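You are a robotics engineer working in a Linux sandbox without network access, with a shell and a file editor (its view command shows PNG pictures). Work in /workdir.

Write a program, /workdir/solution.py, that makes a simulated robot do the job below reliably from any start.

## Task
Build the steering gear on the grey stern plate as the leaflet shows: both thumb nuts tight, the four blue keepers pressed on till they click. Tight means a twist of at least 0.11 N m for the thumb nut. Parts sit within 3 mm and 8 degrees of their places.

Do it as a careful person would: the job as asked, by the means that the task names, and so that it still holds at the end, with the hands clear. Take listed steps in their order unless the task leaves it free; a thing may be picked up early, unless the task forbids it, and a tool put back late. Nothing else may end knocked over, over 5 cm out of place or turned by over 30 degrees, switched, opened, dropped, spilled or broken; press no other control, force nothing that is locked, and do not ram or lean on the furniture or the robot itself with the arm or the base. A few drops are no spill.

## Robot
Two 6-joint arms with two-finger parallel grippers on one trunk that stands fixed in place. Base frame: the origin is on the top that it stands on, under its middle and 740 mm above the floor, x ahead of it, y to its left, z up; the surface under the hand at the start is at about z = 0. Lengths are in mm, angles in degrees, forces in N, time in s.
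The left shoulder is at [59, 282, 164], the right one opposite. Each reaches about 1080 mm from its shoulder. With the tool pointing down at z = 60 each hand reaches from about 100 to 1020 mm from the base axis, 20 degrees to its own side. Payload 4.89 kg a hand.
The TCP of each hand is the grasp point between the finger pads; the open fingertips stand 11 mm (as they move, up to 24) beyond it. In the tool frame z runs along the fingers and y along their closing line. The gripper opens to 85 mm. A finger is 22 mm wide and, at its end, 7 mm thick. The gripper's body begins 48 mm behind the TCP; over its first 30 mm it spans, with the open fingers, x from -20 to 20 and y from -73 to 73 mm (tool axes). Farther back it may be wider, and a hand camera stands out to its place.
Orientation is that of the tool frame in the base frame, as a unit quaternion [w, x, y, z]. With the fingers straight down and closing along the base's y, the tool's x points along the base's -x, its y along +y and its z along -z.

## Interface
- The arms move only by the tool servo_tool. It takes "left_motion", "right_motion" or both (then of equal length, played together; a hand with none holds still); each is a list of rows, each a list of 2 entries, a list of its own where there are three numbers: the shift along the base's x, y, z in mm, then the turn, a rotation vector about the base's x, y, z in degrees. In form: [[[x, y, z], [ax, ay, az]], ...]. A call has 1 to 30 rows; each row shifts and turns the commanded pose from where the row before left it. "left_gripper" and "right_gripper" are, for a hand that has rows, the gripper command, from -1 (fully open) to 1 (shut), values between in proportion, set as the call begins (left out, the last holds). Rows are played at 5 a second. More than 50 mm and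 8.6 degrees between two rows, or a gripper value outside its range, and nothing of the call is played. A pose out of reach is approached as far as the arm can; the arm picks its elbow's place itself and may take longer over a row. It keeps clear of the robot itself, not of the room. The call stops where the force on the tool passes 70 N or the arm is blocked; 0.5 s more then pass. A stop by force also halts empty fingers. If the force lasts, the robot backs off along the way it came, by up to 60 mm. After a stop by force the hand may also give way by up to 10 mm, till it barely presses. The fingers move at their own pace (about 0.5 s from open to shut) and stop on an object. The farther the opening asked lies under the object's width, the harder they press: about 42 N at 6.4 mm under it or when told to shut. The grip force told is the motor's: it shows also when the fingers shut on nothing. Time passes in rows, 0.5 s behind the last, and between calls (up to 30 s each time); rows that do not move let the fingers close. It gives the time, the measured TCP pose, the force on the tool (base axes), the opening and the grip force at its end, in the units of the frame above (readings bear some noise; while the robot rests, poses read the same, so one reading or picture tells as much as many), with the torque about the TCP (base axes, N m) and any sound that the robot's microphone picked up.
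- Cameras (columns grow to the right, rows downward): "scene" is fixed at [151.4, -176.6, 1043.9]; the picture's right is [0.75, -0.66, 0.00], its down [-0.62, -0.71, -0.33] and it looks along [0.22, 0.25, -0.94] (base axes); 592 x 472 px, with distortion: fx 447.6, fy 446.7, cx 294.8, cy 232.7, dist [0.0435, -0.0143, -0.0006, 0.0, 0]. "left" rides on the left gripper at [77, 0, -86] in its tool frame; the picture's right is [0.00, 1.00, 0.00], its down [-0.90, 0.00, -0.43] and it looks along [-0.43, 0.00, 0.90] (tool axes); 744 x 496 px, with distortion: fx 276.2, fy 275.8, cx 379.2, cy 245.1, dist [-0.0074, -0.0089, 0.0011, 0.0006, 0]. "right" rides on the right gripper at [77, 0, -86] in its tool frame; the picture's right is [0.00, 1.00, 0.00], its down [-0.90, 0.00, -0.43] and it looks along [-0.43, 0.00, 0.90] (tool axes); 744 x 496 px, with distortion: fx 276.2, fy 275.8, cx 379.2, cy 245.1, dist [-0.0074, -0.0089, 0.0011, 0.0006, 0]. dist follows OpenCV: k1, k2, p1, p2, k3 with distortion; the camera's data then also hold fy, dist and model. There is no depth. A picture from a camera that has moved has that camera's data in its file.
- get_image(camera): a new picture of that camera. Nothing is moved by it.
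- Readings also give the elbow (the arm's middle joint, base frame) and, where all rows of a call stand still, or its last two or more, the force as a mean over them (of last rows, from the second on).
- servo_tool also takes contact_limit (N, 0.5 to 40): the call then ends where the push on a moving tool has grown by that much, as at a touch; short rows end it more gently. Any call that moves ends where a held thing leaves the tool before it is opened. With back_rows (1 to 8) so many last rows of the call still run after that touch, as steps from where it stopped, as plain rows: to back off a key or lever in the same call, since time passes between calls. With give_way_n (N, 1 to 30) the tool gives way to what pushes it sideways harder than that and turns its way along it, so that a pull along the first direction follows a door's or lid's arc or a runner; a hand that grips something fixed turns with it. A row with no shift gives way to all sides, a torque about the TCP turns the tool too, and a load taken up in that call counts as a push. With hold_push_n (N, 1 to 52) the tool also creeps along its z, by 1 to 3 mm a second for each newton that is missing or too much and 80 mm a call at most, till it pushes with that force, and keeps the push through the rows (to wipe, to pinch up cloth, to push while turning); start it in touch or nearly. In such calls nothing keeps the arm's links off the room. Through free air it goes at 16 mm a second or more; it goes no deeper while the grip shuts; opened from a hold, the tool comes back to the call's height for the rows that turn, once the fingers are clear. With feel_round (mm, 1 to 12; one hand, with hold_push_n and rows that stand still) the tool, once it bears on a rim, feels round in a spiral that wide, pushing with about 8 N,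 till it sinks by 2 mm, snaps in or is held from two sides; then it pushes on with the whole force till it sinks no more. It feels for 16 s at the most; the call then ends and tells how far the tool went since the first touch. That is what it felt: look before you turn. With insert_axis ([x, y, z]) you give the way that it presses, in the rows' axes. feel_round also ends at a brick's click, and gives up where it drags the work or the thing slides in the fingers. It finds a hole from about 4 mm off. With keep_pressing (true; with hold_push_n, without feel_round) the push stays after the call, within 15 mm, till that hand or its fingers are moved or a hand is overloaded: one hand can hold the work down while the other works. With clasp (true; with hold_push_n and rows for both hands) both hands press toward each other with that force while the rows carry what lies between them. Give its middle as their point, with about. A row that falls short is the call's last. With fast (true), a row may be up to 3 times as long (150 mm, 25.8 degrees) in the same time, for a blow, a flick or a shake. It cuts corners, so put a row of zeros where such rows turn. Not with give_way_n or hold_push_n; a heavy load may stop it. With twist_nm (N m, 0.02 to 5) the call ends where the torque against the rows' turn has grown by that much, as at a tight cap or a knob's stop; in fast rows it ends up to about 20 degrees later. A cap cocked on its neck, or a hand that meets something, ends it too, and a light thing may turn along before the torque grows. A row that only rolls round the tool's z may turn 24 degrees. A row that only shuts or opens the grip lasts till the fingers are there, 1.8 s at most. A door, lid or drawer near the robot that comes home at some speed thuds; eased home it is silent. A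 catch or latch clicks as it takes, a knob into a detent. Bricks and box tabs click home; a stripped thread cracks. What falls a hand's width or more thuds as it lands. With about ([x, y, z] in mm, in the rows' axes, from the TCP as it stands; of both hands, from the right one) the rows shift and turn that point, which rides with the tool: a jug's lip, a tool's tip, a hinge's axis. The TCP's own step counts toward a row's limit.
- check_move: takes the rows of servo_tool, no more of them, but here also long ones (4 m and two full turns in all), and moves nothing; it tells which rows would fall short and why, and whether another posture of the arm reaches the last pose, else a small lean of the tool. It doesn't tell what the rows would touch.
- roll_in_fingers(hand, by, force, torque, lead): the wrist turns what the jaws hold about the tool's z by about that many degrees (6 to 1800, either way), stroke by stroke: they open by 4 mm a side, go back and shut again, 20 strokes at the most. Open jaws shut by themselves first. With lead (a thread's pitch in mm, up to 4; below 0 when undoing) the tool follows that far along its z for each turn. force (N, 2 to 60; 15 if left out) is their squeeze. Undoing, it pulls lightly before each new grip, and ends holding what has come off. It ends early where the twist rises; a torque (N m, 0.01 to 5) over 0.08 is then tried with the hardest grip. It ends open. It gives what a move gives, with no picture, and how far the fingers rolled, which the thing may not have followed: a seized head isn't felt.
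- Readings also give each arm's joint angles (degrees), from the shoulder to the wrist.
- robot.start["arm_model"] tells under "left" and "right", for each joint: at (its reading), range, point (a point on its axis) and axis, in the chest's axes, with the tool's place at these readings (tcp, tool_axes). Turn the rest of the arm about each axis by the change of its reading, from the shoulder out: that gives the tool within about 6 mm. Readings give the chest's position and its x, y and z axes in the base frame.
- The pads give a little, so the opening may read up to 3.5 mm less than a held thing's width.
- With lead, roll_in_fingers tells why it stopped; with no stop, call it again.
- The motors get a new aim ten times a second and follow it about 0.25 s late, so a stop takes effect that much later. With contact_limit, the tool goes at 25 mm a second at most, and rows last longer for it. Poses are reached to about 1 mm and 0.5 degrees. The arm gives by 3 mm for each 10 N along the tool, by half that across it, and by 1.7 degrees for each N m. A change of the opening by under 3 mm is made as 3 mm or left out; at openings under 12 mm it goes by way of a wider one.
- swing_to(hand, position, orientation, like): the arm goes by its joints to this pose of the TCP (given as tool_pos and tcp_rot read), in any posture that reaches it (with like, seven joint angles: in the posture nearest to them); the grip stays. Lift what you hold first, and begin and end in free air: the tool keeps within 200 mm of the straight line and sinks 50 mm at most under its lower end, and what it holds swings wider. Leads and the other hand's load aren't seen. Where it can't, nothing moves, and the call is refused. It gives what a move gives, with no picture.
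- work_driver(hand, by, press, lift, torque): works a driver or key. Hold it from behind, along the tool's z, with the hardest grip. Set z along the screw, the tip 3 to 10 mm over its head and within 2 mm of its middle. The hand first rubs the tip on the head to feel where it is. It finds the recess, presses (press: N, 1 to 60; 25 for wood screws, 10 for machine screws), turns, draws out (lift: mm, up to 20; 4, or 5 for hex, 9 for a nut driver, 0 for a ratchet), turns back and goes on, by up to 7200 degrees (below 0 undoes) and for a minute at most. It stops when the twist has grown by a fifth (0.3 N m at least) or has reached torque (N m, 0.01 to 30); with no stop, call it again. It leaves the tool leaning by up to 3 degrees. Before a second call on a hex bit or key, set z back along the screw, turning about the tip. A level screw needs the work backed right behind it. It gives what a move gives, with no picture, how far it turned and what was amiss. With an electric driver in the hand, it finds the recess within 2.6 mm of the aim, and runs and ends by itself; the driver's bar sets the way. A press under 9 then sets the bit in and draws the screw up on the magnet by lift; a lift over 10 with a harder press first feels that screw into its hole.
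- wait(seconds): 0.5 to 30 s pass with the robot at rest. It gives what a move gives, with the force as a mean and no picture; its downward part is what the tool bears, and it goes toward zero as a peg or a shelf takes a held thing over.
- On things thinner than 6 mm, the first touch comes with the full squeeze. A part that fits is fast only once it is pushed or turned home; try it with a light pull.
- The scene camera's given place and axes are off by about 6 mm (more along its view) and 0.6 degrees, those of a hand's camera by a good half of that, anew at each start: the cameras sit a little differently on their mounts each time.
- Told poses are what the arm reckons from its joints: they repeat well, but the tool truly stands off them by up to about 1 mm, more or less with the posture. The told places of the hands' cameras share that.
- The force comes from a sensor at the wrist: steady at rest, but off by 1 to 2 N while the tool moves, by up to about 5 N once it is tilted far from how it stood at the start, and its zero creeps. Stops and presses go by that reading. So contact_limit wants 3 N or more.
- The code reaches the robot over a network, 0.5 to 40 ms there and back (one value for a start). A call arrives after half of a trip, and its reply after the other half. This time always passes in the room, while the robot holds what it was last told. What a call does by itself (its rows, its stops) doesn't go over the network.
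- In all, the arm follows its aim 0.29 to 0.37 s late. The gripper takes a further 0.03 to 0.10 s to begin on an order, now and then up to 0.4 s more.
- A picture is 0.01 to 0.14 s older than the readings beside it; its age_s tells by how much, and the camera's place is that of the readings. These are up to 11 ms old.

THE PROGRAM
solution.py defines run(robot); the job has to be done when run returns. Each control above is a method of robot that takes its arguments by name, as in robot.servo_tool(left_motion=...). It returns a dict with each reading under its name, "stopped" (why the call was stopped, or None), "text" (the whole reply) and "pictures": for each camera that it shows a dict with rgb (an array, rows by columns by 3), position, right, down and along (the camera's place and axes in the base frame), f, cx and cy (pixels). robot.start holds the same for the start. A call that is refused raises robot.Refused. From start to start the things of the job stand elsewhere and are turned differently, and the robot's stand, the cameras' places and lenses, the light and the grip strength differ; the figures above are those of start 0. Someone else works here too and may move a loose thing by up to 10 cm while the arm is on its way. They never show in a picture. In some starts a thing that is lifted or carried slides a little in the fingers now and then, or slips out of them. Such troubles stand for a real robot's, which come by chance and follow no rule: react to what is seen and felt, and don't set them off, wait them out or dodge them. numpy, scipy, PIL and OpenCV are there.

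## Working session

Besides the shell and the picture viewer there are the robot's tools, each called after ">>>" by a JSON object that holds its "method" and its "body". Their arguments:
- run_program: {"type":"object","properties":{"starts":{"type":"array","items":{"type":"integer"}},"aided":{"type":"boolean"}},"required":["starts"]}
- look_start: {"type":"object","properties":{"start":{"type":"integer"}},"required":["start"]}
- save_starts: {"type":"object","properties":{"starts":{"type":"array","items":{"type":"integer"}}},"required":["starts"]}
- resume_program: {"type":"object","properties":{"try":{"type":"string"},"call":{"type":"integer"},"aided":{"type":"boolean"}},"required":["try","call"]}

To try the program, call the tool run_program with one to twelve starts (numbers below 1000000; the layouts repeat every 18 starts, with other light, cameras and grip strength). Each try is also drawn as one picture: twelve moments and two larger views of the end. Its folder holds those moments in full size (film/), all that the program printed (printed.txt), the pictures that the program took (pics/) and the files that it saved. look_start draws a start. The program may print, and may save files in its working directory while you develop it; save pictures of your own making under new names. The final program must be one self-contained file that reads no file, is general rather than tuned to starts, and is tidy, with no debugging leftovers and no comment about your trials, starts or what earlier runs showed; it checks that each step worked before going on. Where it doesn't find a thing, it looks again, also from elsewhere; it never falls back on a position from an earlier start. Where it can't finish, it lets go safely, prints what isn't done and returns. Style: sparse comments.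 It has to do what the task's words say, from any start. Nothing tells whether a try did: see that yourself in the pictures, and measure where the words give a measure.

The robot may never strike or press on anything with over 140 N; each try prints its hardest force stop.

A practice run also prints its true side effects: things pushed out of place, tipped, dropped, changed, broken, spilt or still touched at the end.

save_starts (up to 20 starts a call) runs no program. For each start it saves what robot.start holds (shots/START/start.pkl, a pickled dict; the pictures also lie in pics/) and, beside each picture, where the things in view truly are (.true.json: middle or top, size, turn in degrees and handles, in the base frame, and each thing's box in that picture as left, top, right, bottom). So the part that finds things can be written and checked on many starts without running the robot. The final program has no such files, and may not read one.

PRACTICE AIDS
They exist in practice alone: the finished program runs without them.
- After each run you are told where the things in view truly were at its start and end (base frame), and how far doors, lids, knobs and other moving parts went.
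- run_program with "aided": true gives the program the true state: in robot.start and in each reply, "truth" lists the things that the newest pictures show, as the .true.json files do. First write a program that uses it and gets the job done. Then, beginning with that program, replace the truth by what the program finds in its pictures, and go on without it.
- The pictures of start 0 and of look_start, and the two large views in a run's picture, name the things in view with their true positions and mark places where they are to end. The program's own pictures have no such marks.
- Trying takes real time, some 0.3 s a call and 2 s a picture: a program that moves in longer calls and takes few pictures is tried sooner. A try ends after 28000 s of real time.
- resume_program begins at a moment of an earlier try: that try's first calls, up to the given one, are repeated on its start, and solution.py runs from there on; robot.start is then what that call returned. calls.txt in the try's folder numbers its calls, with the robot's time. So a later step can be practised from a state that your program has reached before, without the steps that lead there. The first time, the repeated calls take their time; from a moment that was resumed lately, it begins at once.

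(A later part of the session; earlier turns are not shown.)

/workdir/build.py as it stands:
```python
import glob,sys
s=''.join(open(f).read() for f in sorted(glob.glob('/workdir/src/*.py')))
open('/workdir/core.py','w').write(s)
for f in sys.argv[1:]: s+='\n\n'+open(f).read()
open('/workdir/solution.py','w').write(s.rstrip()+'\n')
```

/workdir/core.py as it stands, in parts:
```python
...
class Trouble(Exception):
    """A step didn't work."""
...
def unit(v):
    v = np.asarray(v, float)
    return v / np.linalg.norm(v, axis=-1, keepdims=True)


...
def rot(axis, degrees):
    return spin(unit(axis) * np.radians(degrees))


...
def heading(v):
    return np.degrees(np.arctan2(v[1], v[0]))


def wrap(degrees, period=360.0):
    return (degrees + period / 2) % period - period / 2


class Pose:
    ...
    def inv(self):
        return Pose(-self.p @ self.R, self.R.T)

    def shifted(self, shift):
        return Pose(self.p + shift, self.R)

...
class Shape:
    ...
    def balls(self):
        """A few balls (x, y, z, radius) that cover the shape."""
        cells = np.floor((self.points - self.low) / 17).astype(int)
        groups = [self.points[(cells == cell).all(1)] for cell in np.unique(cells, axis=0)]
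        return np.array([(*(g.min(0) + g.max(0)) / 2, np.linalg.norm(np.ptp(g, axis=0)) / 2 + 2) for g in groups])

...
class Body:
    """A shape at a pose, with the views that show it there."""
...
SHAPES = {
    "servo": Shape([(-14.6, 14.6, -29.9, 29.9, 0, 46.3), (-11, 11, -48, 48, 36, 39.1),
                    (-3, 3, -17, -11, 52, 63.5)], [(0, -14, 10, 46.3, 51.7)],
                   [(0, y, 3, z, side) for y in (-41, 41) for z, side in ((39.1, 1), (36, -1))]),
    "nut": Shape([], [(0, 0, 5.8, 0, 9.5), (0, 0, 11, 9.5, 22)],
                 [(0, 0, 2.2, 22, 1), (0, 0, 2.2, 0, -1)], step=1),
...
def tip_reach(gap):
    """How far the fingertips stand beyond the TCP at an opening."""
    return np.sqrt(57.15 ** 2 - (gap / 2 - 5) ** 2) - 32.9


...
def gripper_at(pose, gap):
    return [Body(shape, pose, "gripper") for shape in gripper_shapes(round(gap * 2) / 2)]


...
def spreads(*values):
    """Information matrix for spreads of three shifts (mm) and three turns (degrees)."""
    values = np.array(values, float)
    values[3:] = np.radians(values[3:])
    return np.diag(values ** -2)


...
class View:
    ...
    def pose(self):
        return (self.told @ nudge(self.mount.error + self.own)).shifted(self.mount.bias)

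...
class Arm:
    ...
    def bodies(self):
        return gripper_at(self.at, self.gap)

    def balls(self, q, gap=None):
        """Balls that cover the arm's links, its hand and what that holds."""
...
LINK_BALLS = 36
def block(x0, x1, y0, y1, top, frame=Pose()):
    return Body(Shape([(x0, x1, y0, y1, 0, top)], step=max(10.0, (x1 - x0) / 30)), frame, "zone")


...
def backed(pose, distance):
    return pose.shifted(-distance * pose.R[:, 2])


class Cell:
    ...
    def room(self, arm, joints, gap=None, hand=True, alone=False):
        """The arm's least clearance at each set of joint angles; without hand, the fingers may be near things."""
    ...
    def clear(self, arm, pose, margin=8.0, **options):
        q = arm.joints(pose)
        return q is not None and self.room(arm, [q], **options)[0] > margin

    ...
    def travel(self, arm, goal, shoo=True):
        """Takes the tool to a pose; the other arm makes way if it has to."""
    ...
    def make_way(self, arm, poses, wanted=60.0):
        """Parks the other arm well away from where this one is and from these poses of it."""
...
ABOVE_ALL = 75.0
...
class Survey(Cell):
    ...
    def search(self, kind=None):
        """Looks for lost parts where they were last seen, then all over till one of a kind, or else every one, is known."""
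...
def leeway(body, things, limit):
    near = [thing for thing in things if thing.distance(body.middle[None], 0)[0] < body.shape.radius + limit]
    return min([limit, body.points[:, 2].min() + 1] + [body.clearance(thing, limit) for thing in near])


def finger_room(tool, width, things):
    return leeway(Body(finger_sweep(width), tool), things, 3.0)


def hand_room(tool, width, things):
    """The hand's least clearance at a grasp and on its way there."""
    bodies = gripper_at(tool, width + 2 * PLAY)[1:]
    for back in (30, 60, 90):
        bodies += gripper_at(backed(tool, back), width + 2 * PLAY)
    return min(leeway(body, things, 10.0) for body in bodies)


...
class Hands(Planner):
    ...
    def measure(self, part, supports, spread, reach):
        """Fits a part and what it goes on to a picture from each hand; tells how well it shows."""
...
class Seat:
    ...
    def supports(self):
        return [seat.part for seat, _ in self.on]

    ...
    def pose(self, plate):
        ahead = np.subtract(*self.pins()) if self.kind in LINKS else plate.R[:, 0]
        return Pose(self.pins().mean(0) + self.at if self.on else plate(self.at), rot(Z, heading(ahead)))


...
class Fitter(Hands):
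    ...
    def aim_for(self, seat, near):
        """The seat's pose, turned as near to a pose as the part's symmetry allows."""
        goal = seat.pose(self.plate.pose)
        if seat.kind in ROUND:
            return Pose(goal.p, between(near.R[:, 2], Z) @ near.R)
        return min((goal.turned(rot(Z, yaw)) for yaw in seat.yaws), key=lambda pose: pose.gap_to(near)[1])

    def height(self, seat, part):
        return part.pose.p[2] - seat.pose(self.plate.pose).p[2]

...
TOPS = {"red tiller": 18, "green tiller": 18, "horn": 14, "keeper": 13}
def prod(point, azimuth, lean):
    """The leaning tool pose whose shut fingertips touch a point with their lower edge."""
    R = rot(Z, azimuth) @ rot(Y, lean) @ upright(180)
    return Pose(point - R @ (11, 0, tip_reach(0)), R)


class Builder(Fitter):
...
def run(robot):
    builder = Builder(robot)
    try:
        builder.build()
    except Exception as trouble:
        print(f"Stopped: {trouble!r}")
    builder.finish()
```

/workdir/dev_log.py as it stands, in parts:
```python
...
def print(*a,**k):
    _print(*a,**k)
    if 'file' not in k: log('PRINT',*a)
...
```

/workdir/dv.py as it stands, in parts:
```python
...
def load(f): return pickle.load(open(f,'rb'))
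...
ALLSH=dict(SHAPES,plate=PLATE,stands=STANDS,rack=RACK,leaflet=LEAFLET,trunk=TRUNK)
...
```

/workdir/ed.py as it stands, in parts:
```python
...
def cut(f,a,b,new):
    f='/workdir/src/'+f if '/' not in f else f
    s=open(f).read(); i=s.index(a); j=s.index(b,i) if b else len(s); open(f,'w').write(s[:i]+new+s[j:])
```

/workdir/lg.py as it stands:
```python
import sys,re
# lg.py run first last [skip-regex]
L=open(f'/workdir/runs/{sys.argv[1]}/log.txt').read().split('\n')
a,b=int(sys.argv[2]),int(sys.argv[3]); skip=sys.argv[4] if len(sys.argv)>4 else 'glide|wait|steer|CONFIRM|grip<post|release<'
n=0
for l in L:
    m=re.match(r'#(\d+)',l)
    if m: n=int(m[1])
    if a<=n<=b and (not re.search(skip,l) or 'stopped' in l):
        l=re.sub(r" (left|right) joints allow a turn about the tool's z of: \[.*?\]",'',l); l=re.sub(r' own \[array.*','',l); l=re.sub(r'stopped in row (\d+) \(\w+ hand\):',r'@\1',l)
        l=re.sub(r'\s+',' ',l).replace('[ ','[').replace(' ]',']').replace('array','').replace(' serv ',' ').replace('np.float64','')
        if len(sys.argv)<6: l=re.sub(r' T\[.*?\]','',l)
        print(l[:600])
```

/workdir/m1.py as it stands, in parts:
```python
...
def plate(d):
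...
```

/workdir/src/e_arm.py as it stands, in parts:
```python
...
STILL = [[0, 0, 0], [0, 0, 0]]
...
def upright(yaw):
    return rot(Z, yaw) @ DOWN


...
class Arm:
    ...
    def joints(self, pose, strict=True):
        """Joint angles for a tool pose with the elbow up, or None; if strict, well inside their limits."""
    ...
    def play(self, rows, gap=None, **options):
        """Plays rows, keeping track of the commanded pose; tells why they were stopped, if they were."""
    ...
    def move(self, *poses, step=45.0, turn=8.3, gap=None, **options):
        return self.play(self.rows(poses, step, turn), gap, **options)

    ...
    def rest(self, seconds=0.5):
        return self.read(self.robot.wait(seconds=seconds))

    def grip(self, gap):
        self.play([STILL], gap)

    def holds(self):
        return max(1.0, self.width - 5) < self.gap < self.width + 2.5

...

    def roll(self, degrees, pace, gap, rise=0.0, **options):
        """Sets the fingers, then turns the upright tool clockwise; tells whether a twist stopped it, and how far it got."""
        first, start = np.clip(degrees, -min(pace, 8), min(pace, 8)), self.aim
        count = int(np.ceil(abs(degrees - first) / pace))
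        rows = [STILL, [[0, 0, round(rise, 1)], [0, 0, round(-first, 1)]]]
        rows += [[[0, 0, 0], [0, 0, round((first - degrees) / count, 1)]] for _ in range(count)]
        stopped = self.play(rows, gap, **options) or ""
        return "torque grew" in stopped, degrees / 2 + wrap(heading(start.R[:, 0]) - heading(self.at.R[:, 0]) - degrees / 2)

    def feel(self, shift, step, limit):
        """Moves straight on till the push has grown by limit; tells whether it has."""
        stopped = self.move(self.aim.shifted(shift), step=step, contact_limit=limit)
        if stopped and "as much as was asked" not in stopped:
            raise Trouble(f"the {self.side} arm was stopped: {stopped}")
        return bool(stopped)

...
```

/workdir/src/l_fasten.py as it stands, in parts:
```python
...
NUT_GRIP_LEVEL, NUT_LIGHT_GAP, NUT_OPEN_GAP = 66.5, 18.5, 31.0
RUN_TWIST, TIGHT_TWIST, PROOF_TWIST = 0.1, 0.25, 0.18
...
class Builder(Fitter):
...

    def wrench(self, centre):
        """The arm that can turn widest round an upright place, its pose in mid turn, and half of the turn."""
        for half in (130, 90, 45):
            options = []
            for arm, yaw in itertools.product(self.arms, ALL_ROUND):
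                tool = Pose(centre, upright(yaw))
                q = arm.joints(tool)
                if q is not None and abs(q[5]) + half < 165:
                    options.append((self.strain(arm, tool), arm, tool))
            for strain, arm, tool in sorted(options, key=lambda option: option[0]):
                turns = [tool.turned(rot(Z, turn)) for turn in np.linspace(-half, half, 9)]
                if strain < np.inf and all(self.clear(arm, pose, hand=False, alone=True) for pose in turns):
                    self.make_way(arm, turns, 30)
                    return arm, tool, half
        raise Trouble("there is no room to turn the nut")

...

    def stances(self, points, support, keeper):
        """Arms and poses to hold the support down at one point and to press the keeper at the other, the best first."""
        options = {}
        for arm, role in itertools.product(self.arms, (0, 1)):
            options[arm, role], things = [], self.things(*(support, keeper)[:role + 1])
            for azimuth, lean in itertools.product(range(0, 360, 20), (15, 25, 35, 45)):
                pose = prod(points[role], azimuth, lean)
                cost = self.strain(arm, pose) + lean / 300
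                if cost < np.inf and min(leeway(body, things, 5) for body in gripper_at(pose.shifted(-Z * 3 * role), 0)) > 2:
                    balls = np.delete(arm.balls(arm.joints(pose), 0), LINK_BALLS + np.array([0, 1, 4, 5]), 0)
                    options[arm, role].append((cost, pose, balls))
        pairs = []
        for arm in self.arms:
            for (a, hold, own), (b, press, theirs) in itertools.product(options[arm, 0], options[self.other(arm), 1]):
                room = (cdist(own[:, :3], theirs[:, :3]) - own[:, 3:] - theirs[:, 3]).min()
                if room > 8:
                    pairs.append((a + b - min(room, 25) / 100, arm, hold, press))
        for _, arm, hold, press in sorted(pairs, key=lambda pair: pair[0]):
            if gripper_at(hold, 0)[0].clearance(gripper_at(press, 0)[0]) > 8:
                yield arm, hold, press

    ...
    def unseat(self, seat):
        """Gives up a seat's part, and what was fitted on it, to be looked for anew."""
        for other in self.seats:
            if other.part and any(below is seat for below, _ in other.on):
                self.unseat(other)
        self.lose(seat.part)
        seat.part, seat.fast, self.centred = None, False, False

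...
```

```bash
cd /workdir && cat ed.py && python3 - <<'E'
from ed import *
cut('src/l_fasten.py','    def wrench(self, centre):','    def stances(self',
'''    def wrench(self, centre, nut):
        """The arm that can turn widest round a nut, its upright pose in mid turn, and half of the turn."""
        tools, things = [Pose(centre, upright(yaw)) for yaw in range(0, 360, 5)], self.things(nut)
        free = [finger_room(tool, 22, things) > 1.5 and hand_room(tool, 22, things) > 3 for tool in tools]
        for half in (120, 90, 60, 50, 45, 40, 30, 20):
            options = []
            for arm, (i, tool) in itertools.product(self.arms, enumerate(tools)):
                q = arm.joints(tool)
                if q is not None and abs(q[5]) + half < 165 and np.roll(free, half // 5 - i)[:2 * half // 5 + 1].all():
                    options.append((self.strain(arm, tool), arm, tool))
            for strain, arm, tool in sorted(options, key=lambda option: option[0]):
                turns = [tool.turned(rot(Z, turn)) for turn in np.linspace(-half, half, 9)]
                if strain < np.inf and all(self.clear(arm, pose, hand=False, alone=True) for pose in turns):
                    self.make_way(arm, turns, 30)
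                    return arm, tool, half
        raise Trouble("there is no room to turn the nut")

    def tighten(self, seat):
        """Runs a nut down in strokes with a light grip, tightens it with a hard one, and tries whether it holds."""
        nut = seat.part
        arm, tool, half = self.wrench(self.plate.pose((*seat.at[:2], NUT_GRIP_LEVEL + tip_reach(21))), nut)
        arm.grip(NUT_OPEN_GAP)
        self.travel(arm, tool.shifted(Z * 25))
        if arm.feel(-Z * 25, 4, 5):
            self.spurned.append((arm, tool))
            raise Trouble("the fingers met something on the way to the nut")
        turned, stiff = 0, False
        while not seat.fast and turned < 4500:
            back = wrap(heading(arm.aim.R[:, 0]) - heading(tool.R[:, 0])) - half
            arm.roll(back, 23.5, NUT_OPEN_GAP, np.clip(tool.p - arm.aim.p, -3, 3))
            if stiff:
                stiff, stroke = arm.roll(min(2 * half - 10, 50), 2, 0, twist_nm=TIGHT_TWIST)
                if stiff:
                    arm.rest(1.0)
                    held, slip = arm.roll(8, 1, 0, twist_nm=PROOF_TWIST)
                    seat.fast = held and slip < 4
            else:
                stiff, stroke = arm.roll(2 * half, 23.5, NUT_LIGHT_GAP, -0.8 * Z, twist_nm=RUN_TWIST)
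                stiff |= turned > 2600
                if arm.gap < 19:
                    arm.grip(0)
            turned += max(stroke, 30)
            if arm.gap < 17:
                self.unseat(seat)
                raise Trouble("the nut isn't on its stud")
        arm.grip(NUT_OPEN_GAP)
        arm.move(backed(arm.aim, 35), step=8)
        nut.pose = self.aim_for(seat, nut.pose)
        score = self.measure(nut, [], spreads(0.3, 0.3, 3, 0.5, 0.5, 4), 5)
        if not seat.fast or score > 0.6 and self.height(seat, nut) > 3:
            seat.fast = False
            raise Trouble("the nut doesn't get tight on the servo")

''')
cut('src/e_arm.py','    def roll(self','    def feel(self',
'''    def roll(self, degrees, pace, gap, shift=(0, 0, 0), **options):
        """Sets the fingers, then turns the upright tool clockwise; tells whether a twist stopped it, and how far it got."""
        first, start = np.clip(degrees, -min(pace, 8), min(pace, 8)), self.aim
        count = int(np.ceil(abs(degrees - first) / pace))
        rows = [STILL, [np.round(shift, 1).tolist(), [0, 0, round(-first, 1)]]]
        rows += [[[0, 0, 0], [0, 0, round((first - degrees) / count, 1)]] for _ in range(count)]
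        stopped = self.play(rows, gap, **options) or ""
        if stopped and not re.search("torque grew|left the tool", stopped):
            raise Trouble(f"the {self.side} arm was stopped: {stopped}")
        return "torque grew" in stopped, degrees / 2 + wrap(heading(start.R[:, 0]) - heading(self.at.R[:, 0]) - degrees / 2)

''')
E
grep -nE "STEP|PRINT|PICK|REVIEW|Traceback" runs/020_start4/log.txt | sed -E 's/ +/ /g' | cut -c1-260
```

```text
def sub(f,a,b,n=1):
    f='/workdir/src/'+f if '/' not in f else f
    s=open(f).read(); assert s.count(a)>=1,(f,a); open(f,'w').write(s.replace(a,b,n))
def cut(f,a,b,new):
    f='/workdir/src/'+f if '/' not in f else f
    s=open(f).read(); i=s.index(a); j=s.index(b,i) if b else len(s); open(f,'w').write(s[:i]+new+s[j:])
83:STEP fit the servo call 179 t 216.0 cpu 65
84:PICK servo at [ 128.82 -226.9 -1.11] right lean 0/0 score 1.08 tip [ 0. 0. 23.] to [-100. 40. 12.] cpu 65
122:STEP fit the nut call 222 t 278.4 cpu 69
123:PICK nut at [ 99.4 -124.18 -0.96] right lean 2/0 score 0.91 tip [ 0. 0. 11.] to [-100. -1. 52.] cpu 71
159:STEP tighten the nut call 263 t 324.8 cpu 73
199:STEP fit the nut call 305 t 433.4 cpu 74
200:PICK nut at [-120.3 115.97 0.44] right lean 0/0 score 0.89 tip [ 0. 0. 11.] to [-100. 81. 52.] cpu 74
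235:STEP tighten the nut call 345 t 475.9 cpu 76
268:STEP fit the bush call 380 t 566.6 cpu 76
269:PICK bush at [ 82.66 151.97 -0.24] left lean 0/0 score 0.80 tip [ 0. 0. 20.3] to [-0. 50. 35.6] cpu 78
306:STEP fit the bush call 422 t 621.7 cpu 80
307:PICK bush at [ -26.39 -168.67 2.92] right lean 0/0 score 0.78 tip [ 0. 0. 20.3] to [ -0. -50. 35.6] cpu 80
344:STEP fit the red tiller call 465 t 674.0 cpu 82
345:PICK red tiller at [-234.04 264.21 8.79] right lean 51/40 score -0.17 tip [0. 4.07 7.52] to [ 0.4 49.92 63.82] cpu 83
384:STEP fit the green tiller call 510 t 736.0 cpu 86
385:PICK green tiller at [ -50.61 -305.62 7.32] right lean 59/30 score -0.02 tip [0. 3.61 7.15] to [ -0.28 -50. 63.9 ] cpu 86
401:PRINT Trouble while trying to fit the green tiller: the right arm finds no way
406:PRINT the right arm finds no way
411:PRINT the right arm finds no way
416:PRINT the right arm finds no way
421:PRINT the right arm finds no way
426:STEP fit the green tiller call 547 t 787.8 cpu 88
440:PICK green tiller at [ -47.11 -293.74 7.3 ] right lean 60/30 score -0.02 tip [0. 3.61 7.15] to [ -0.28 -50. 63.9 ] cpu 92
456:PRINT Trouble while trying to fit the green tiller: the right arm finds no way
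461:PRINT the right arm finds no way
466:PRINT the right arm finds no way
471:PRINT the right arm finds no way
476:PRINT the right arm finds no way
489:REVIEW r39 4 ser 0.83 [-99.9 40.3 12.2] nut 0.81 [-100.6 -1.6 52.2] nut 0.83 [-99.9 81.5 51.9] bus 0.85 [-1.1 48. 36.4] red 0.87 [ 0.5 50.1 63.7] y-0.3 t0.7
490:STEP fit the bush call 622 t 898.9 cpu 96
552:STEP fit the green tiller call 729 t 1044.7 cpu 112
553:PICK green tiller at [ -44.9 -298.52 7.6 ] right lean 61/30 score -0.02 tip [0. 3.61 7.15] to [ 0.31 -50.02 63.64] cpu 112
592:STEP fit the horn call 773 t 1119.2 cpu 117
593:PICK horn at [-194.27 65. 0.53] left lean 10/10 score 0.68 tip [-0. -0.21 6.81] to [-100.78 26.47 64.24] cpu 118
638:STEP fit the tie bar call 824 t 1181.8 cpu 120
639:PICK tie bar at [127.3 6.34 11.86] right lean 0/0 score 0.78 tip [ 0. 0. -1.] to [-40.39 0.01 67.43] cpu 120
682:STEP fit the drag link call 873 t 1244.0 cpu 122
683:PICK drag link at [84.73 0.21 12.16] right lean 2/0 score 0.74 tip [-10. 0. -1.] to [-71.38 -12.57 66.47] cpu 123
724:STEP fit the keeper call 920 t 1300.5 cpu 125
725:PICK keeper at [ 81.39 251.2 0.01] left lean 1/0 score 0.86 tip [0. 0. 3.6] to [-40.24 51.22 72.85] cpu 127
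762:STEP fit the keeper call 963 t 1355.3 cpu 129
763:PICK keeper at [ 34.36 -283.78 -1. ] right lean 1/0 score 0.84 tip [0. 0. 3.6] to [-42.32 -49.06 71.51] cpu 130
801:STEP fit the keeper call 1007 t 1412.7 cpu 131
802:PICK keeper at [ 37.57 270.8 0.26] left lean 1/0 score 0.84 tip [0. 0. 3.6] to [-72.38 -47.86 70.38] cpu 132
840:STEP fit the keeper call 1052 t 1465.6 cpu 133
841:PICK keeper at [-248.08 -139.49 0.48] left lean 1/0 score 0.83 tip [0. 0. 3.6] to [-70.1 26.82 73.23] cpu 134
878:STEP press the keeper on call 1095 t 1518.9 cpu 135
915:STEP press the keeper on call 1136 t 1569.6 cpu 136
949:STEP press the keeper on call 1173 t 1616.4 cpu 138
991:STEP press the keeper on call 1218 t 1665.9 cpu 139
992:PRINT Trouble while trying to press the keeper on: there is no room to press the keeper on
1015:REVIEW r89 4 ser 0.82 [-99.7 40.6 12.2] nut 0.84 [-100.6 -1.4 52.1] nut 0.81 [-100.5 81. 51.9] bus 0.85 [-1.4 49.5 35.8] bus 0.84 [ -1.8 -48.7 36.7] red 0.86 [-0.3 49.4 64. ] y-1.0 t1.1 gre 0.87 [ -1. -49.7 64.1] y-0.6 t3.2 hor 0.87 [-100.6 26.5 64.5] y-0
1016:STEP press the keeper on call 1253 t 1716.1 cpu 143
1017:PRINT Trouble while trying to press the keeper on: there is no room to press the keeper on
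1031:REVIEW r90 4 ser 0.82 [-100.4 40.3 12.3] nut 0.83 [-100.4 -1.4 52.2] nut 0.81 [-100.2 81.2 51.9] bus 0.83 [-1.4 49.5 35.8] bus 0.84 [ -1.4 -48. 36.4] red 0.87 [-0.3 49.4 64. ] y-1.0 t1.2 gre 0.88 [ -1. -49.6 64.2] y-0.5 t3.3 hor 0.86 [-100.7 26.6 64.6] y-
1032:STEP press the keeper on call 1274 t 1744.4 cpu 146
1033:PRINT Trouble while trying to press the keeper on: there is no room to press the keeper on
1047:REVIEW r91 4 ser 0.82 [-100.4 40.4 12.3] nut 0.82 [-100.3 -1.8 52.1] nut 0.80 [-99.9 81.2 51.8] bus 0.83 [-1.8 48.9 35.7] bus 0.85 [ -1.4 -48. 36.4] red 0.87 [-0.4 49.4 63.9] y-1.0 t1.1 gre 0.87 [ -1.1 -49.5 64.2] y-0.4 t3.3 hor 0.87 [-100.7 26.6 64.6] y-
1048:STEP press the keeper on call 1295 t 1772.7 cpu 149
1049:PRINT Trouble while trying to press the keeper on: there is no room to press the keeper on
1063:REVIEW r92 4 ser 0.82 [-100.4 40.4 12.2] nut 0.83 [-100.2 -1.7 52.1] nut 0.79 [-100.3 81.2 51.8] bus 0.80 [-1.8 48.9 35.7] bus 0.82 [ -1.3 -47.9 36.2] red 0.87 [-0.3 49.4 64. ] y-1.0 t1.2 gre 0.86 [ -1. -49.5 64.1] y-0.5 t3.2 hor 0.85 [-100.7 26.7 64.6] y
1064:STEP press the keeper on call 1316 t 1801.0 cpu 152
1065:PRINT Trouble while trying to press the keeper on: there is no room to press the keeper on
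1079:REVIEW r93 4 ser 0.81 [-100.3 40.3 12.2] nut 0.83 [-100.2 -1.5 52.1] nut 0.81 [-100.3 81.4 51.9] bus 0.80 [-1.8 48.9 35.7] bus 0.78 [ -1.3 -47.9 36.2] red 0.86 [-0.4 49.5 64. ] y-0.9 t0.9 gre 0.86 [ -1. -49.5 64.3] y-0.5 t3.3 hor 0.86 [-100.7 26.7 64.5] y
1080:STEP press the keeper on call 1337 t 1829.4 cpu 156
1081:PRINT Trouble while trying to press the keeper on: there is no room to press the keeper on
1086:PRINT Not done: a keeper isn't fast; the linkage isn't centred
```

```bash
cd /workdir && python3 lg.py 020_start4 510 548 'xxxx' | cut -c1-220; cat t13.py; cat dv.py; python3 lg.py 020_start4 1095 1220 'glide|wait|steer|CONFIRM|grip<post|release<' | cut -c1-200 | head -70
```

```text
#511 738s r grip<take p[0.43 90.1 118.34] F[-0.8 0.5 0.7] g24.4/0.1 stops so far: 8, the hardest at 100 N
#513 743s r glide<travel p[-22.66 -406.96 68.85] F[1. -0.2 -0.2] g24.4/0.0 stops so far: 8, the hardest at 100 N
#514 744s r glide<take p[-22.66 -406.87 69.15] F[1.2 -0.4 0.2] g24.4/0.1 stops so far: 8, the hardest at 100 N
#515 745s r wait take<pick p[-22.66 -406.87 69.15] F[1.2 -0.2 0.] g24.4/0.0 stops so far: 8, the hardest at 100 N
CONFIRM *gree 0.86/404 d1.5
#517 747s r glide<take p[-35.99 -359.24 38.8] F[1.4 -0.1 -0.5] g24.4/0.0 stops so far: 8, the hardest at 100 N
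#518 748s r wait take<pick p[-36.09 -359.24 38.8] F[1.5 -0.1 -0.5] g24.4/0.0 stops so far: 8, the hardest at 100 N
CONFIRM *gree 0.86/407 d1.4
#520 749s r glide<take p[-37.31 -354.93 35.71] F[1.6 0.3 -0.4] g24.4/0.1 stops so far: 8, the hardest at 100 N
#521 751s r feel<take p[-42.71 -335.12 24.38] F[1.2 0. 0.1] g24.4/0.1 stops so far: 8, the hardest at 100 N
#522 752s r feel<take p[-43.32 -331.72 22.28] F[1. 0.3 -0.3] g24.4/0.1 stops so far: 8, the hardest at 100 N
#523 753s r grip<take p[-43.22 -331.72 22.28] F[1.1 0.1 -0.4] g15.9/31.4 stops so far: 8, the hardest at 100 N
#524 755s r glide<pick p[-43.1 -331.83 28.08] F[0.7 0.8 -0.8] g15.9/30.7 stops so far: 8, the hardest at 100 N
#525 756s r glide<pick p[-42.8 -331.9 58.18] F[1.4 0.6 -0.8] g15.9/30.7 stops so far: 8, the hardest at 100 N
#527 759s l glide<travel p[-329.13 80.16 421.75] F[2. 0.8 -0.1] g19.6/0.1 stops so far: 8, the hardest at 100 N
PRINT Trouble while trying to fit the green tiller: the right arm finds no way
#528 761s l wait withdraw<recover p[-329.03 80.16 421.55] F[2. 0.8 0.] g19.6/0.2 stops so far: 8, the hardest at 100 N
#529 762s l withdraw<recover p[-329.03 80.16 421.55] F[2.1 0.8 -0.2] g19.6/0.1 stops so far: 8, the hardest at 100 N
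#530 762s r wait withdraw<recover p[-42.7 -332. 58.08] F[1.5 0.7 -0.9] g15.9/30.5 stops so far: 8, the hardest at 100 N
#531 766s r withdraw<recover p[-43.16 -332.35 127.98] F[1.3 -1.2 -2.4] g15.9/30.8 stops so far: 8, the hardest at 100 N
PRINT the right arm finds no way
#532 767s l wait withdraw<recover p[-329.03 80.16 421.55] F[2.2 0.7 -0.1] g19.6/0.0 stops so far: 8, the hardest at 100 N
#533 768s l withdraw<recover p[-329.03 80.16 421.55] F[2.2 0.6 -0.2] g19.6/0.1 stops so far: 8, the hardest at 100 N
#534 769s r wait withdraw<recover p[-43.06 -332.45 128.08] F[1.4 -0.9 -2.] g15.9/30.8 stops so far: 8, the hardest at 100 N
#535 771s r withdraw<recover p[-42.52 -332.57 141.18] F[1.5 -0.3 -3.8] g15.5/30.6 right hand out of reach, approached as far as the arm can: row 4 (row 4: the arm would meet the robot's body; short by 4.0 mm and 0.0 degr
PRINT the right arm finds no way
#536 772s l wait withdraw<recover p[-329.03 80.16 421.55] F[2.2 0.8 -0.3] g19.6/0.1 stops so far: 8, the hardest at 100 N
#537 773s l withdraw<recover p[-329.03 80.16 421.55] F[2.3 0.7 -0.1] g19.6/0.1 stops so far: 8, the hardest at 100 N
#538 774s r wait withdraw<recover p[-42.52 -332.57 141.28] F[1.7 0. -3.4] g15.9/30.9 stops so far: 8, the hardest at 100 N
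#539 775s r withdraw<recover p[-42.52 -332.57 141.28] F[1.9 -0.4 -3.5] g15.9/30.8 right hand out of reach, approached as far as the arm can: row 1 (row 1: the arm would meet the robot's body; short by 4.0 mm and 0.0 degr
PRINT the right arm finds no way
#540 776s l wait withdraw<recover p[-329.03 80.16 421.55] F[2. 0.6 -0.3] g19.6/0.0 stops so far: 8, the hardest at 100 N
#541 777s l withdraw<recover p[-329.03 80.16 421.55] F[2. 0.7 -0.3] g19.6/0.0 stops so far: 8, the hardest at 100 N
#542 778s r wait withdraw<recover p[-42.52 -332.57 141.28] F[1.9 0. -3.] g15.9/30.4 stops so far: 8, the hardest at 100 N
#543 779s r withdraw<recover p[-42.52 -332.47 141.28] F[1.8 -0.2 -3.1] g15.9/31.1 right hand out of reach, approached as far as the arm can: row 1 (row 1: the arm would meet the robot's body; short by 4.0 mm and 0.0 degr
PRINT the right arm finds no way
#544 784s r recover<work p[-42.88 -331.91 64.48] F[1.3 0.5 -0.9] g15.5/30.8 @22 TOUCH stops so far: 8, the hardest at 100 N
#545 785s r grip<release p[-42.88 -332.01 64.48] F[1.3 0.3 -0.7] g24.8/0.1 stops so far: 8, the hardest at 100 N
#546 787s r release<recover p[-40.63 -342.12 70.95] F[1. 0. -1.2] g24.8/0.0 stops so far: 8, the hardest at 100 N
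#547 788s r release<recover p[-35.24 -361.83 82.29] F[2.1 0.3 -0.4] g24.8/0.0 stops so far: 8, the hardest at 100 N
STEP fit the green tiller call 547 t 787.8 cpu 88
# offline smoke test: wrench/stances/straighten plan on a recorded scene
from dv import *
import core
vs,B,part,sup,d=rec('017_start7','m28')
st=load('shots/7/start.pkl')
class R: start=st; Refused=Exception
b=Builder(R); b.fixtures=[x for x in B if x.name not in SHAPES]; b.parts=[x for x in B if x.name in SHAPES]; b.plate=[x for x in B if x.name=='plate'][0]; b.floor=75
b.make_way=lambda *a:None
for s in b.seats:
    g=s.pose(b.plate.pose).p; s.part=min((x for x in b.parts if x.name==s.kind),key=lambda x:np.linalg.norm(x.pose.p-g)); b.fitted.append(s.part)
    print(s.kind,b.sits(s,s.part),round(b.height(s,s.part),1),end='; ')
for s in b.seats[1:3]:
    t=time.time(); a,tool,h=b.wrench(b.plate.pose((*s.at[:2],90))); print(a.side,heading(tool.R[:,0]),h,time.time()-t)
for s in b.seats[5:8]:
    t=time.time(); p=b.plan(s.part,s.part.pose.turned(rot(Z,3)),(0,),12,b.things(s.part)); print(s.kind,p and (p.arm.side,p.score,p.width,p.tool((0,0,tip_reach(p.width)))),time.time()-t)
b.look_round=lambda *a:vs
t=time.time(); b.review(); print(time.time()-t,[bool(s.part) for s in b.seats], b.next_step()[0])
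# development helpers on top of core
from core import *
import pickle,glob,json,time
np.set_printoptions(precision=2,suppress=True,linewidth=200)
def load(f): return pickle.load(open(f,'rb'))
def mkview(pic,mount,gap=85.3):
    v=View(pic,mount); v.blockers=gripper_at(v.told@CAMERA.inv(),gap)[:2]; return v
def sheet(ims,n,f):
    ims=list(ims)
    while len(ims)%n: ims.append(np.zeros_like(ims[0]))
    cv2.imwrite(f,np.vstack([np.hstack(ims[i:i+n]) for i in range(0,len(ims),n)]))
def show(view,t,half,bodies=(),size=500,label=None,gam=0.7,others=()):
    u=view.project(np.array(t,float)); h=half*view.scale(np.array(t,float)); s=size/(2*h)
    M=np.array([[s,0,size/2-u[0]*s],[0,s,size/2-u[1]*s]])
    im=cv2.warpAffine(view.rgb[...,::-1],M,(size,size),flags=cv2.INTER_CUBIC)
    im=np.ascontiguousarray((255*(im/255.)**gam).astype(np.uint8))
    for b in bodies:
        _,uv,_=view.outline(b,[o for o in list(bodies)+list(others) if o is not b])
        for q in uv@M[:,:2].T+M[:,2]: cv2.circle(im,tuple(int(round(x*16)) for x in q),14,(255,0,255),-1,cv2.LINE_AA,4)
    if label: cv2.putText(im,label,(5,20),0,0.6,(0,0,255),2)
    return im
def whole(view,bodies=(),k=1,label=None,gam=0.7):
    im=cv2.resize(view.rgb[...,::-1],None,fx=k,fy=k,interpolation=cv2.INTER_CUBIC)
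    im=np.ascontiguousarray((255*(im/255.)**gam).astype(np.uint8))
    for b in bodies:
        _,uv,_=view.outline(b,[o for o in bodies if o is not b])
        for q in (uv+0.5)*k-0.5: cv2.circle(im,tuple(int(round(x*16)) for x in q),8,(255,0,255),-1,cv2.LINE_AA,4)
    if label: cv2.putText(im,label,(5,20),0,0.6,(0,0,255),2)
    return im
def tri(pairs):
    A=np.zeros((3,3));b=np.zeros(3)
    for v,u in pairs:
        d=v.rays([u])[0]; M=np.eye(3)-np.outer(d,d); A+=M; b+=M@v.pose.p
    return np.linalg.solve(A,b)
def unpack(d,mounts):
    m=mounts.setdefault(d['side'],Mount()); m.error[:]=d['error']; m.bias[:]=d['bias']
    R=d['told'][1]
    pic=dict(position=d['told'][0],right=R[:,0],down=R[:,1],along=R[:,2],f=d['focus'][0],fy=d['focus'][1],cx=d['centre'][0],cy=d['centre'][1],dist=d['dist'],rgb=d['jpg'])
    (p,R,g),(p2,R2,g2)=d['hands']
    v=View(pic,m,gripper_at(Pose(p,R),g)[:2]+gripper_at(Pose(p2,R2),g2),d['balls']); v.own=d['own'].copy(); v.side=d['side']; return v
SURV={int(f.split('start')[1].split('/')[0])%18:f for f in sorted(glob.glob('/workdir/runs/0[01][019]_start*/survey.pkl'))}
def survey(L):
    d=load(SURV[L]); M={}
    out={k:[unpack(x,M) for x in d[k]] for k in ('over','cal','sweep')}
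    out['plate']=P=Pose(*d['plate']); lf=Body(LEAFLET_FACE,Pose(d['leaflet'][0]*(1,1,0)+(0,0,5),rot(Z,heading(d['leaflet'][1][:,0]))@rot(Y,-LEAFLET_SLOPE)))
    fit(out['over']+out['sweep'],[(lf,spreads(8,8,0.5,0.1,0.1,2))],reach=14,cameras=False); out['leaflet']=lf.pose
    out['fixtures']=[Body(PLATE,P,'plate'),Body(STANDS,P,'stands'),Body(RACK,P,'rack'),Body(LEAFLET,out['leaflet'],'leaflet'),Body(Shape([(-70,45,-45,45,100,215)],[(0,0,53,0,100),(60,420,92,0,60),(60,-420,92,0,60)],step=20),Pose(),'trunk')]
    for side,m in M.items(): m.grey=plate_grey([v for v in out['cal'] if v.side==side],out['fixtures'][0])
    return out
NAMES={'steering servo':'servo','rudder bush':'bush','servo horn':'horn','thumb nut':'nut','link keeper':'keeper','red tiller':'red tiller','green tiller':'green tiller','tie bar':'tie bar','drag link':'drag link'}
def truth(L):
    seen={}
    for f in glob.glob(f'/workdir/shots/{L}/pics/*.true.json'):
        for t in json.load(open(f))['things']:
            if t['name'] in NAMES: seen[(t['name'],tuple(t['centre']))]=dict(t,kind=NAMES[t['name']])
    return list(seen.values())
ALLSH=dict(SHAPES,plate=PLATE,stands=STANDS,rack=RACK,leaflet=LEAFLET,trunk=TRUNK)
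def rec(run,name,when='after'):
    d=load(f'/workdir/runs/{run}/{name}.pkl'); M={}
    vs=[unpack(x,M) for x in d['views']]
    for v,x in zip(vs,d['views']): v.mount.grey=x['grey']
    B=[Body(ALLSH[n],Pose(p,R),n) for n,p,R in d.get(when,d['before'])]
    return vs,B,(B[d['part']] if 'part' in d else None),[B[i] for i in d.get('supports',[])],d
#1096 1521s l grip<press_on p[-69.04 25.1 135.15] F[-0.2 0.7 -0.6] g0.0/24.6 stops so far: 8, the hardest at 100 N
#1097 1522s r grip<press_on p[12.22 66.71 126.85] F[1.2 0.2 1.6] g0.0/25.6 stops so far: 8, the hardest at 100 N
MEASURE m83 keeper 0.9 at [-40.13 50.36 74.76] moved [-0.05 -0.17 0.49] [-0.02 -0.29 -0.08] tilt 2.3 sup [(([-0.35, 50.08, 63.74]), (0.1))]
#1111 1542s l feel<press_on p[3.9 50.25 108.76] F[1.7 0.3 1.4] g0.0/21.7 @7 TOUCH stops so far: 8, the hardest at 100 N
#1112 1543s l bear<press_on p[4.1 49.96 108.66] F[0.9 3.4 9.4] g0.0/21.0 stops so far: 8, the hardest at 100 N
#1113 1544s l bear<press_on p[4.2 49.86 108.56] F[-0.9 5.5 22.7] g0.0/21.2 stops so far: 8, the hardest at 100 N
#1114 1546s l bear<press_on p[4.3 49.86 108.46] F[-2.4 5.7 30.9] g0.0/21.5 stops so far: 8, the hardest at 100 N
#1115 1547s r press_on<work p[-49.36 47.06 117.11] F[-0.1 1.3 -1.1] g0.0/25.3 stops so far: 8, the hardest at 100 N
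#1117 1549s r press_on<work p[-49.46 47.16 115.32] F[0.3 1.5 -1.5] g0.0/25.1 stops so far: 8, the hardest at 100 N
#1119 1551s r press_on<work p[-49.46 46.97 114.82] F[0.6 1.5 -1.7] g0.0/24.5 stops so far: 8, the hardest at 100 N
#1121 1553s r press_on<work p[-49.57 47.27 113.32] F[0.8 1.2 -0.2] g0.0/20.7 stops so far: 8, the hardest at 100 N
#1123 1555s r press_on<work p[-49.17 47.17 112.91] F[-1. 1.2 3.2] g0.0/20.7 stops so far: 8, the hardest at 100 N
#1125 1557s r press_on<work p[-49.57 46.97 112.62] F[0. 0.9 5.4] g0.0/20.6 stops so far: 8, the hardest at 100 N
#1127 1560s r press_on<work p[-49.57 46.97 111.72] F[-1.6 1.3 6.9] g0.0/21.1 heard: snap stops so far: 8, the hardest at 100 N
#1129 1562s r press_on<work p[-49.15 46.46 118.01] F[0.3 1.4 -1.4] g0.0/24.6 stops so far: 8, the hardest at 100 N
#1130 1564s r press_on<work p[-78.71 35.71 149.89] F[0.2 1.3 -2.2] g0.0/25.0 stops so far: 8, the hardest at 100 N
#1131 1566s l press_on<work p[3.81 49.65 110.46] F[2.2 0.2 0.] g0.0/25.0 stops so far: 8, the hardest at 100 N
#1132 1568s l press_on<work p[13.3 66.29 151.46] F[1.4 0.7 -0.2] g0.0/24.9 stops so far: 8, the hardest at 100 N
MEASURE m84 keeper 0.93 at [-40.78 49.92 73.61] moved [-0.65 -0.44 -1.15] [-0.24 -0.04 -0.14] tilt 2.3 sup [(([-0.65, 49.81, 63.86]), (0.5))]
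STEP press the keeper on call 1136 t 1569.6 cpu 136
#1137 1572s l grip<press_on p[13.3 66.29 151.46] F[1.3 0.8 -0.2] g0.0/25.1 stops so far: 8, the hardest at 100 N
#1138 1572s r grip<press_on p[-78.61 35.81 149.89] F[0.1 1.5 -2.3] g0.0/24.9 stops so far: 8, the hardest at 100 N
MEASURE m85 keeper 0.92 at [-42.01 -49.28 73.39] moved [-0.06 -0.29 0.04] [0.49 -0.16 0.53] tilt 3.8 sup [(([-1.26, -50.1 , 64.59]), (-1.1))]
#1150 1591s r feel<press_on p[2.59 -50.38 108.23] F[0.9 0.2 0.9] g0.0/20.9 @10 TOUCH stops so far: 8, the hardest at 100 N
#1151 1592s r bear<press_on p[3.28 -50.17 107.73] F[2.4 -1.5 7.2] g0.0/21.2 stops so far: 8, the hardest at 100 N
#1152 1593s r bear<press_on p[3.58 -50.17 107.43] F[-1.1 -5.6 25.6] g0.0/21.1 stops so far: 8, the hardest at 100 N
#1153 1594s r bear<press_on p[3.58 -50.27 107.43] F[-1.9 -3. 31.2] g0.0/20.7 stops so far: 8, the hardest at 100 N
#1154 1595s l press_on<work p[-50.12 -43.51 115.04] F[-0.3 1.7 -0.7] g0.0/24.6 stops so far: 8, the hardest at 100 N
#1156 1597s l press_on<work p[-50.22 -43.51 113.54] F[0.4 1.3 -0.6] g0.0/20.8 stops so far: 8, the hardest at 100 N
#1158 1600s l press_on<work p[-50.33 -43.41 113.24] F[0.4 1.4 1.5] g0.0/20.4 stops so far: 8, the hardest at 100 N
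#1160 1602s l press_on<work p[-50.43 -43.41 112.94] F[0.2 1.4 4.1] g0.0/21.8 stops so far: 8, the hardest at 100 N
#1162 1604s l press_on<work p[-50.53 -43.51 112.44] F[-1. 2.5 6.1] g0.0/21.1 stops so far: 8, the hardest at 100 N
#1164 1606s l press_on<work p[-50.23 -43.6 111.84] F[-1.4 2.5 8.5] g0.0/20.9 heard: snap stops so far: 8, the hardest at 100 N
#1166 1609s l press_on<work p[-50.32 -43.31 115.74] F[0.4 1.8 -1.1] g0.0/25.2 stops so far: 8, the hardest at 100 N
#1167 1610s l press_on<work p[-74.36 -23.05 148.07] F[0.3 1.4 -1.4] g0.0/25.2 stops so far: 8, the hardest at 100 N
#1168 1613s r press_on<work p[2.4 -49.98 111.83] F[0.9 0.6 -0.4] g0.0/25.2 stops so far: 8, the hardest at 100 N
#1169 1614s r press_on<work p[11.78 -66.85 152.87] F[0.9 0.7 0.] g0.0/25.0 stops so far: 8, the hardest at 100 N
MEASURE m86 keeper 0.94 at [-41.81 -48.83 72.46] moved [0.21 0.45 -0.93] [0.23 0.47 0.16] tilt 3.4 sup [(([-1.14, -49.73, 64.49]), (-1.2))]
STEP press the keeper on call 1173 t 1616.4 cpu 138
#1174 1618s l grip<press_on p[-74.26 -23.35 147.97] F[0.2 1.5 -1.5] g0.0/24.7 stops so far: 8, the hardest at 100 N
#1175 1619s r grip<press_on p[12.08 -66.55 152.47] F[1. 0.5 -0.3] g0.0/25.1 stops so far: 8, the hardest at 100 N
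MEASURE m87 keeper 0.94 at [-71.74 -48.46 71.61] moved [0.17 -0.26 0.25] [-0.65 -0.45 -0.7] tilt 3.8 sup [(([-1.14, -49.68, 64.49]), (-1.1))]
#1187 1631s r feel<press_on p[0.37 -46.08 107.95] F[0.4 0.5 1.5] g0.0/20.9 @9 TOUCH stops so far: 8, the hardest at 100 N
#1188 1632s r bear<press_on p[1.47 -45.88 107.44] F[0.7 -2.2 7.6] g0.0/20.5 stops so far: 8, the hardest at 100 N
#1189 1634s r bear<press_on p[1.77 -45.88 107.04] F[-3.5 -5. 25.6] g0.0/21.3 stops so far: 8, the hardest at 100 N
#1190 1634s r bear<press_on p[1.67 -45.98 107.04] F[-1.9 -2.9 30.5] g0.0/20.8 stops so far: 8, the hardest at 100 N
#1191 1636s l press_on<work p[-76.51 -45.38 114.83] F[0.5 1.5 0.3] g0.0/20.8 stops so far: 8, the hardest at 100 N
#1193 1638s l press_on<work p[-76.82 -45.28 114.33] F[0.1 1.6 3.6] g0.0/20.7 stops so far: 8, the hardest at 100 N
#1195 1640s l press_on<work p[-76.92 -45.28 114.13] F[-0.1 1.7 4.1] g0.0/20.7 stops so far: 8, the hardest at 100 N
#1197 1642s l press_on<work p[-77.32 -45.38 113.03] F[-0.7 2.3 5.7] g0.0/21.2 stops so far: 8, the hardest at 100 N
#1199 1644s l press_on<work p[-77.83 -45.08 111.83] F[-1.1 2. 6.3] g0.0/20.5 stops so far: 8, the hardest at 100 N
#1201 1646s l press_on<work p[-77.33 -45.18 110.93] F[-1.2 2.3 7.1] g0.0/21.1 stops so far: 8, the hardest at 100 N
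#1203 1648s l press_on<work p[-78.03 -44.98 110.23] F[-1.4 2.5 7.5] g0.0/21.0 stops so far: 8, the hardest at 100 N
#1205 1650s l press_on<work p[-78.53 -44.88 109.83] F[-0.9 2.4 10.7] g0.0/20.5 stops so far: 8, the hardest at 100 N
#1207 1653s l press_on<work p[-78.43 -45.08 109.43] F[-1.9 2.1 11.3] g0.0/20.7 stops so far: 8, the hardest at 100 N
#1209 1655s l press_on<work p[-78.54 -45.07 108.63] F[-1. 1.4 13.9] g0.0/20.9 heard: snap stops so far: 8, the hardest at 100 N
#1211 1658s l press_on<work p[-76.61 -45.58 115.53] F[0.4 1.7 -0.8] g0.0/24.8 stops so far: 8, the hardest at 100 N
#1212 1660s l press_on<work p[-96.43 -29.02 152.73] F[1. 1.1 -1.1] g0.0/25.0 stops so far: 8, the hardest at 100 N
#1213 1662s r press_on<work p[0.78 -45.79 111.85] F[0.4 0.3 -0.4] g0.0/24.5 stops so far: 8, the hardest at 100 N
#1214 1664s r press_on<work p[6.26 -55.87 154.61] F[0.1 0.3 0.] g0.0/25.4 stops so far: 8, the hardest at 100 N
MEASURE m88 keeper 0.96 at [-71.48 -48.63 70.72] moved [0.26 -0.17 -0.89] [-0.11 -0.18 -0.12] tilt 4.0 sup [(([-1.02, -49.75, 64.6]), (-1.0))]
STEP press the keeper on call 1218 t 1665.9 cpu 139
PRINT Trouble while trying to press the keeper on: there is no room to press the keeper on
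#1220 1670s l withdraw<recover p[-109.38 -18.01 176.7] F[0.3 0.8 -1.4] g0.0/25.3 stops so far: 8, the hardest at 100 N
```

```bash
cd /workdir && grep -E "^#535 " runs/020_start4/log.txt | cut -c1-900; cat > off.py <<'E'
# offline Builder from a recorded state
from dv import *
def offline(run,call,start=None):
    S=load(f'/workdir/runs/{run}/s{call:04d}.pkl')
    st=load(f'/workdir/shots/{int(run.split("start")[1])%18}/start.pkl')
    class R:
        start=st; Refused=KeyError
        def check_move(**k): return dict(text='')
    b=Builder(R); bodies=[Body(ALLSH[n],Pose(p,Rm),n) for n,p,Rm in S['scene']]
    b.fixtures=[x for x in bodies if x.name not in SHAPES]; b.parts=[x for x in bodies if x.name in SHAPES]
    b.plate=[x for x in bodies if x.name=='plate'][0]; frame=b.plate.pose
    b.zones+=[block(-400,450,345,900,45,frame),block(100,450,430,900,290,frame)]; b.floor=ABOVE_ALL
    for seat,(i,fast) in zip(b.seats,S['seats']):
        if i is not None: seat.part,seat.fast=bodies[i],fast; b.fitted.append(seat.part)
    return b
E
cat > t14.py <<'E'
from off import *
b=offline('020_start4',510)
seat=b.seats[6]; part=[p for p in b.parts if p.name=='green tiller'][0]
plan=b.plan(part,seat.pose(b.plate.pose),seat.yaws,seat.steepest,b.things(part))
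arm=plan.arm; tool=part.pose@plan.tool; print(arm.side,tool.p,tool.R[:,2],tool.R[:,0])
arm.held=part; arm.grasp=plan.tool.inv(); arm.opening=0
for z in (22,58,105,128,141,160,200):
    pose=Pose(np.r_[tool.p[:2],z],tool.R); q=arm.joints(pose,False); balls=arm.balls(q)
    D=cdist(balls[:,:3],balls[:,:3])-balls[:,3]-balls[:,3,None]
    own=D[:13,LINK_BALLS-12:]; i,j=np.unravel_index(own.argmin(),own.shape)
    fore=D[16:24,LINK_BALLS-3:]; k,l=np.unravel_index(fore.argmin(),fore.shape)
    print(z,q.round(),b.room(arm,[q],alone=True),b.room(arm,[q],hand=False,alone=True),'own',own.min().round(),i,j+LINK_BALLS-12,'fore',fore.min().round(),k+16,l+LINK_BALLS-3)
E
python3 build.py; export OMP_NUM_THREADS=1; python3 t14.py 2>&1 | tail -20 | cut -c1-250
```

```text
#535 771s r serv withdraw<recover p[ -42.52 -332.57  141.18] F[ 1.5 -0.3 -3.8] T[ 0.01 -0.17  0.16] g15.5/30.6  right hand out of reach, approached as far as the arm can: row 4 (row 4: the arm would meet the robot's body; short by 4.0 mm and 0.0 degrees) right joints allow a turn about the tool's z of: [30.0, -130.0] stops so far: 8, the hardest at 100 N
right [ 275.43 -361.96   24.  ] [-0.22  0.83 -0.51] [-0.17  0.48  0.86]
22 [-54.   8. 148.  98.  72.   9.] [-84.] [37.16] own 41.0 4 45 fore 101.0 23 33
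58 [-54.  -0. 146.  88.  72.   9.] [-48.] [41.04] own 41.0 4 45 fore 101.0 23 33
105 [-54.  -8. 142.  76.  72.   9.] [-1.] [9.12] own 9.0 4 48 fore 101.0 23 33
128 [-54. -12. 140.  71.  72.   9.] [-11.61] [-11.61] own -12.0 4 48 fore 101.0 23 33
141 [-54. -13. 139.  68.  72.   9.] [-22.46] [-22.46] own -22.0 4 48 fore 101.0 23 33
160 [-54. -15. 137.  64.  72.   9.] [-35.82] [-35.82] own -36.0 4 48 fore 101.0 23 33
200 [-54. -19. 133.  56.  72.   9.] [-38.03] [-38.03] own -38.0 4 48 fore 101.0 23 33
```

```bash
cd /workdir && cat > t15.py <<'E'
from off import *
b=offline('020_start4',1218)
print(b.plate.pose.p,heading(b.plate.pose.R[:,0]))
seat=b.seats[-1]; keeper=seat.part; support,=seat.supports()
away = unit((support.pose.p - keeper.pose.p) * (1, 1, 0))
points=np.array([support.pose(Z * TOPS[support.name]) + 4.5 * away, keeper.pose(Z * TOPS["keeper"])]); print(points)
for arm,role in itertools.product(b.arms,(0,1)):
    things=b.things(*(support, keeper)[:role + 1]); print(arm.side,role)
    for lean in (5,15,25,35,45,55):
        row=''
        for az in range(0,360,20):
            pose=prod(points[role],az,lean); js=[arm.joints(p) for p in (pose,backed(pose,50),backed(pose,90),pose.shifted(Z*90))]
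            if js[0] is None: c='.'
            elif b.room(arm,js[:1],0,hand=False,alone=True).min()<8: c='r'
            elif min(leeway(body, things, 5) for body in gripper_at(pose.shifted(-Z * 3 * role), 0)) <= 2: c='l'
            elif b.strain(arm,pose)==np.inf: c='s'
            else: c='O'
            row+=c+' '
        print(lean,row,sep='\t')
print(prod(points[0],0,30).R[:,2])
E
export OMP_NUM_THREADS=1; python3 t15.py 2>&1 | tail -40 | cut -c1-250
```

```text
[319.63 -29.58   0.17] -0.15887903708632303
[[214.96  -2.57  77.94]
 [250.17  -2.91  86.92]]
left 0
5	O l l l l l l l l l l l l l l . l l 
15	O l l l l l l l l O l l l l l . . l 
25	O l l l l l l l l O l l l l l . . l 
35	O l l l l l l l l l l l l l l . . l 
45	O l l l l l l l l r r l l l l . . l 
55	O l l l l . . l l r r l l l . . . l 
left 1
5	O O O O O O O O O O O O O O O . . O 
15	O O O O O O O O O O O O O O O . . O 
25	O O O O O O O O O O O O O O O . . O 
35	O O O O O O O O O O O O O O O . . O 
45	O O O O O O s O O s s O O O O . . O 
55	O O O O O . . s O r r O O O O . . s 
right 0
5	O l l . l l l l l l l l l l l l l l 
15	O l . . l l l l l O l l l l l l l l 
25	O l . . l l l l l O l l l l l l l l 
35	O l . . l l l l l l l l l l l l l l 
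45	O l . . l l l l r r l l l l l l l l 
55	O l . . l l l l r r l l . . l l l l 
right 1
5	O O . s O O O O O O O O O O O O O O 
15	O O . . O O O O O O O O O O O O O O 
25	O O . . O O O O O O O O O O O O O O 
35	O O . . O O O O O O O O O O O O O O 
45	O O . . O O O O s s O O s O O O O O 
55	O s . . O O O O r r O s . . O O O O 
[-0.5   0.   -0.87]
```

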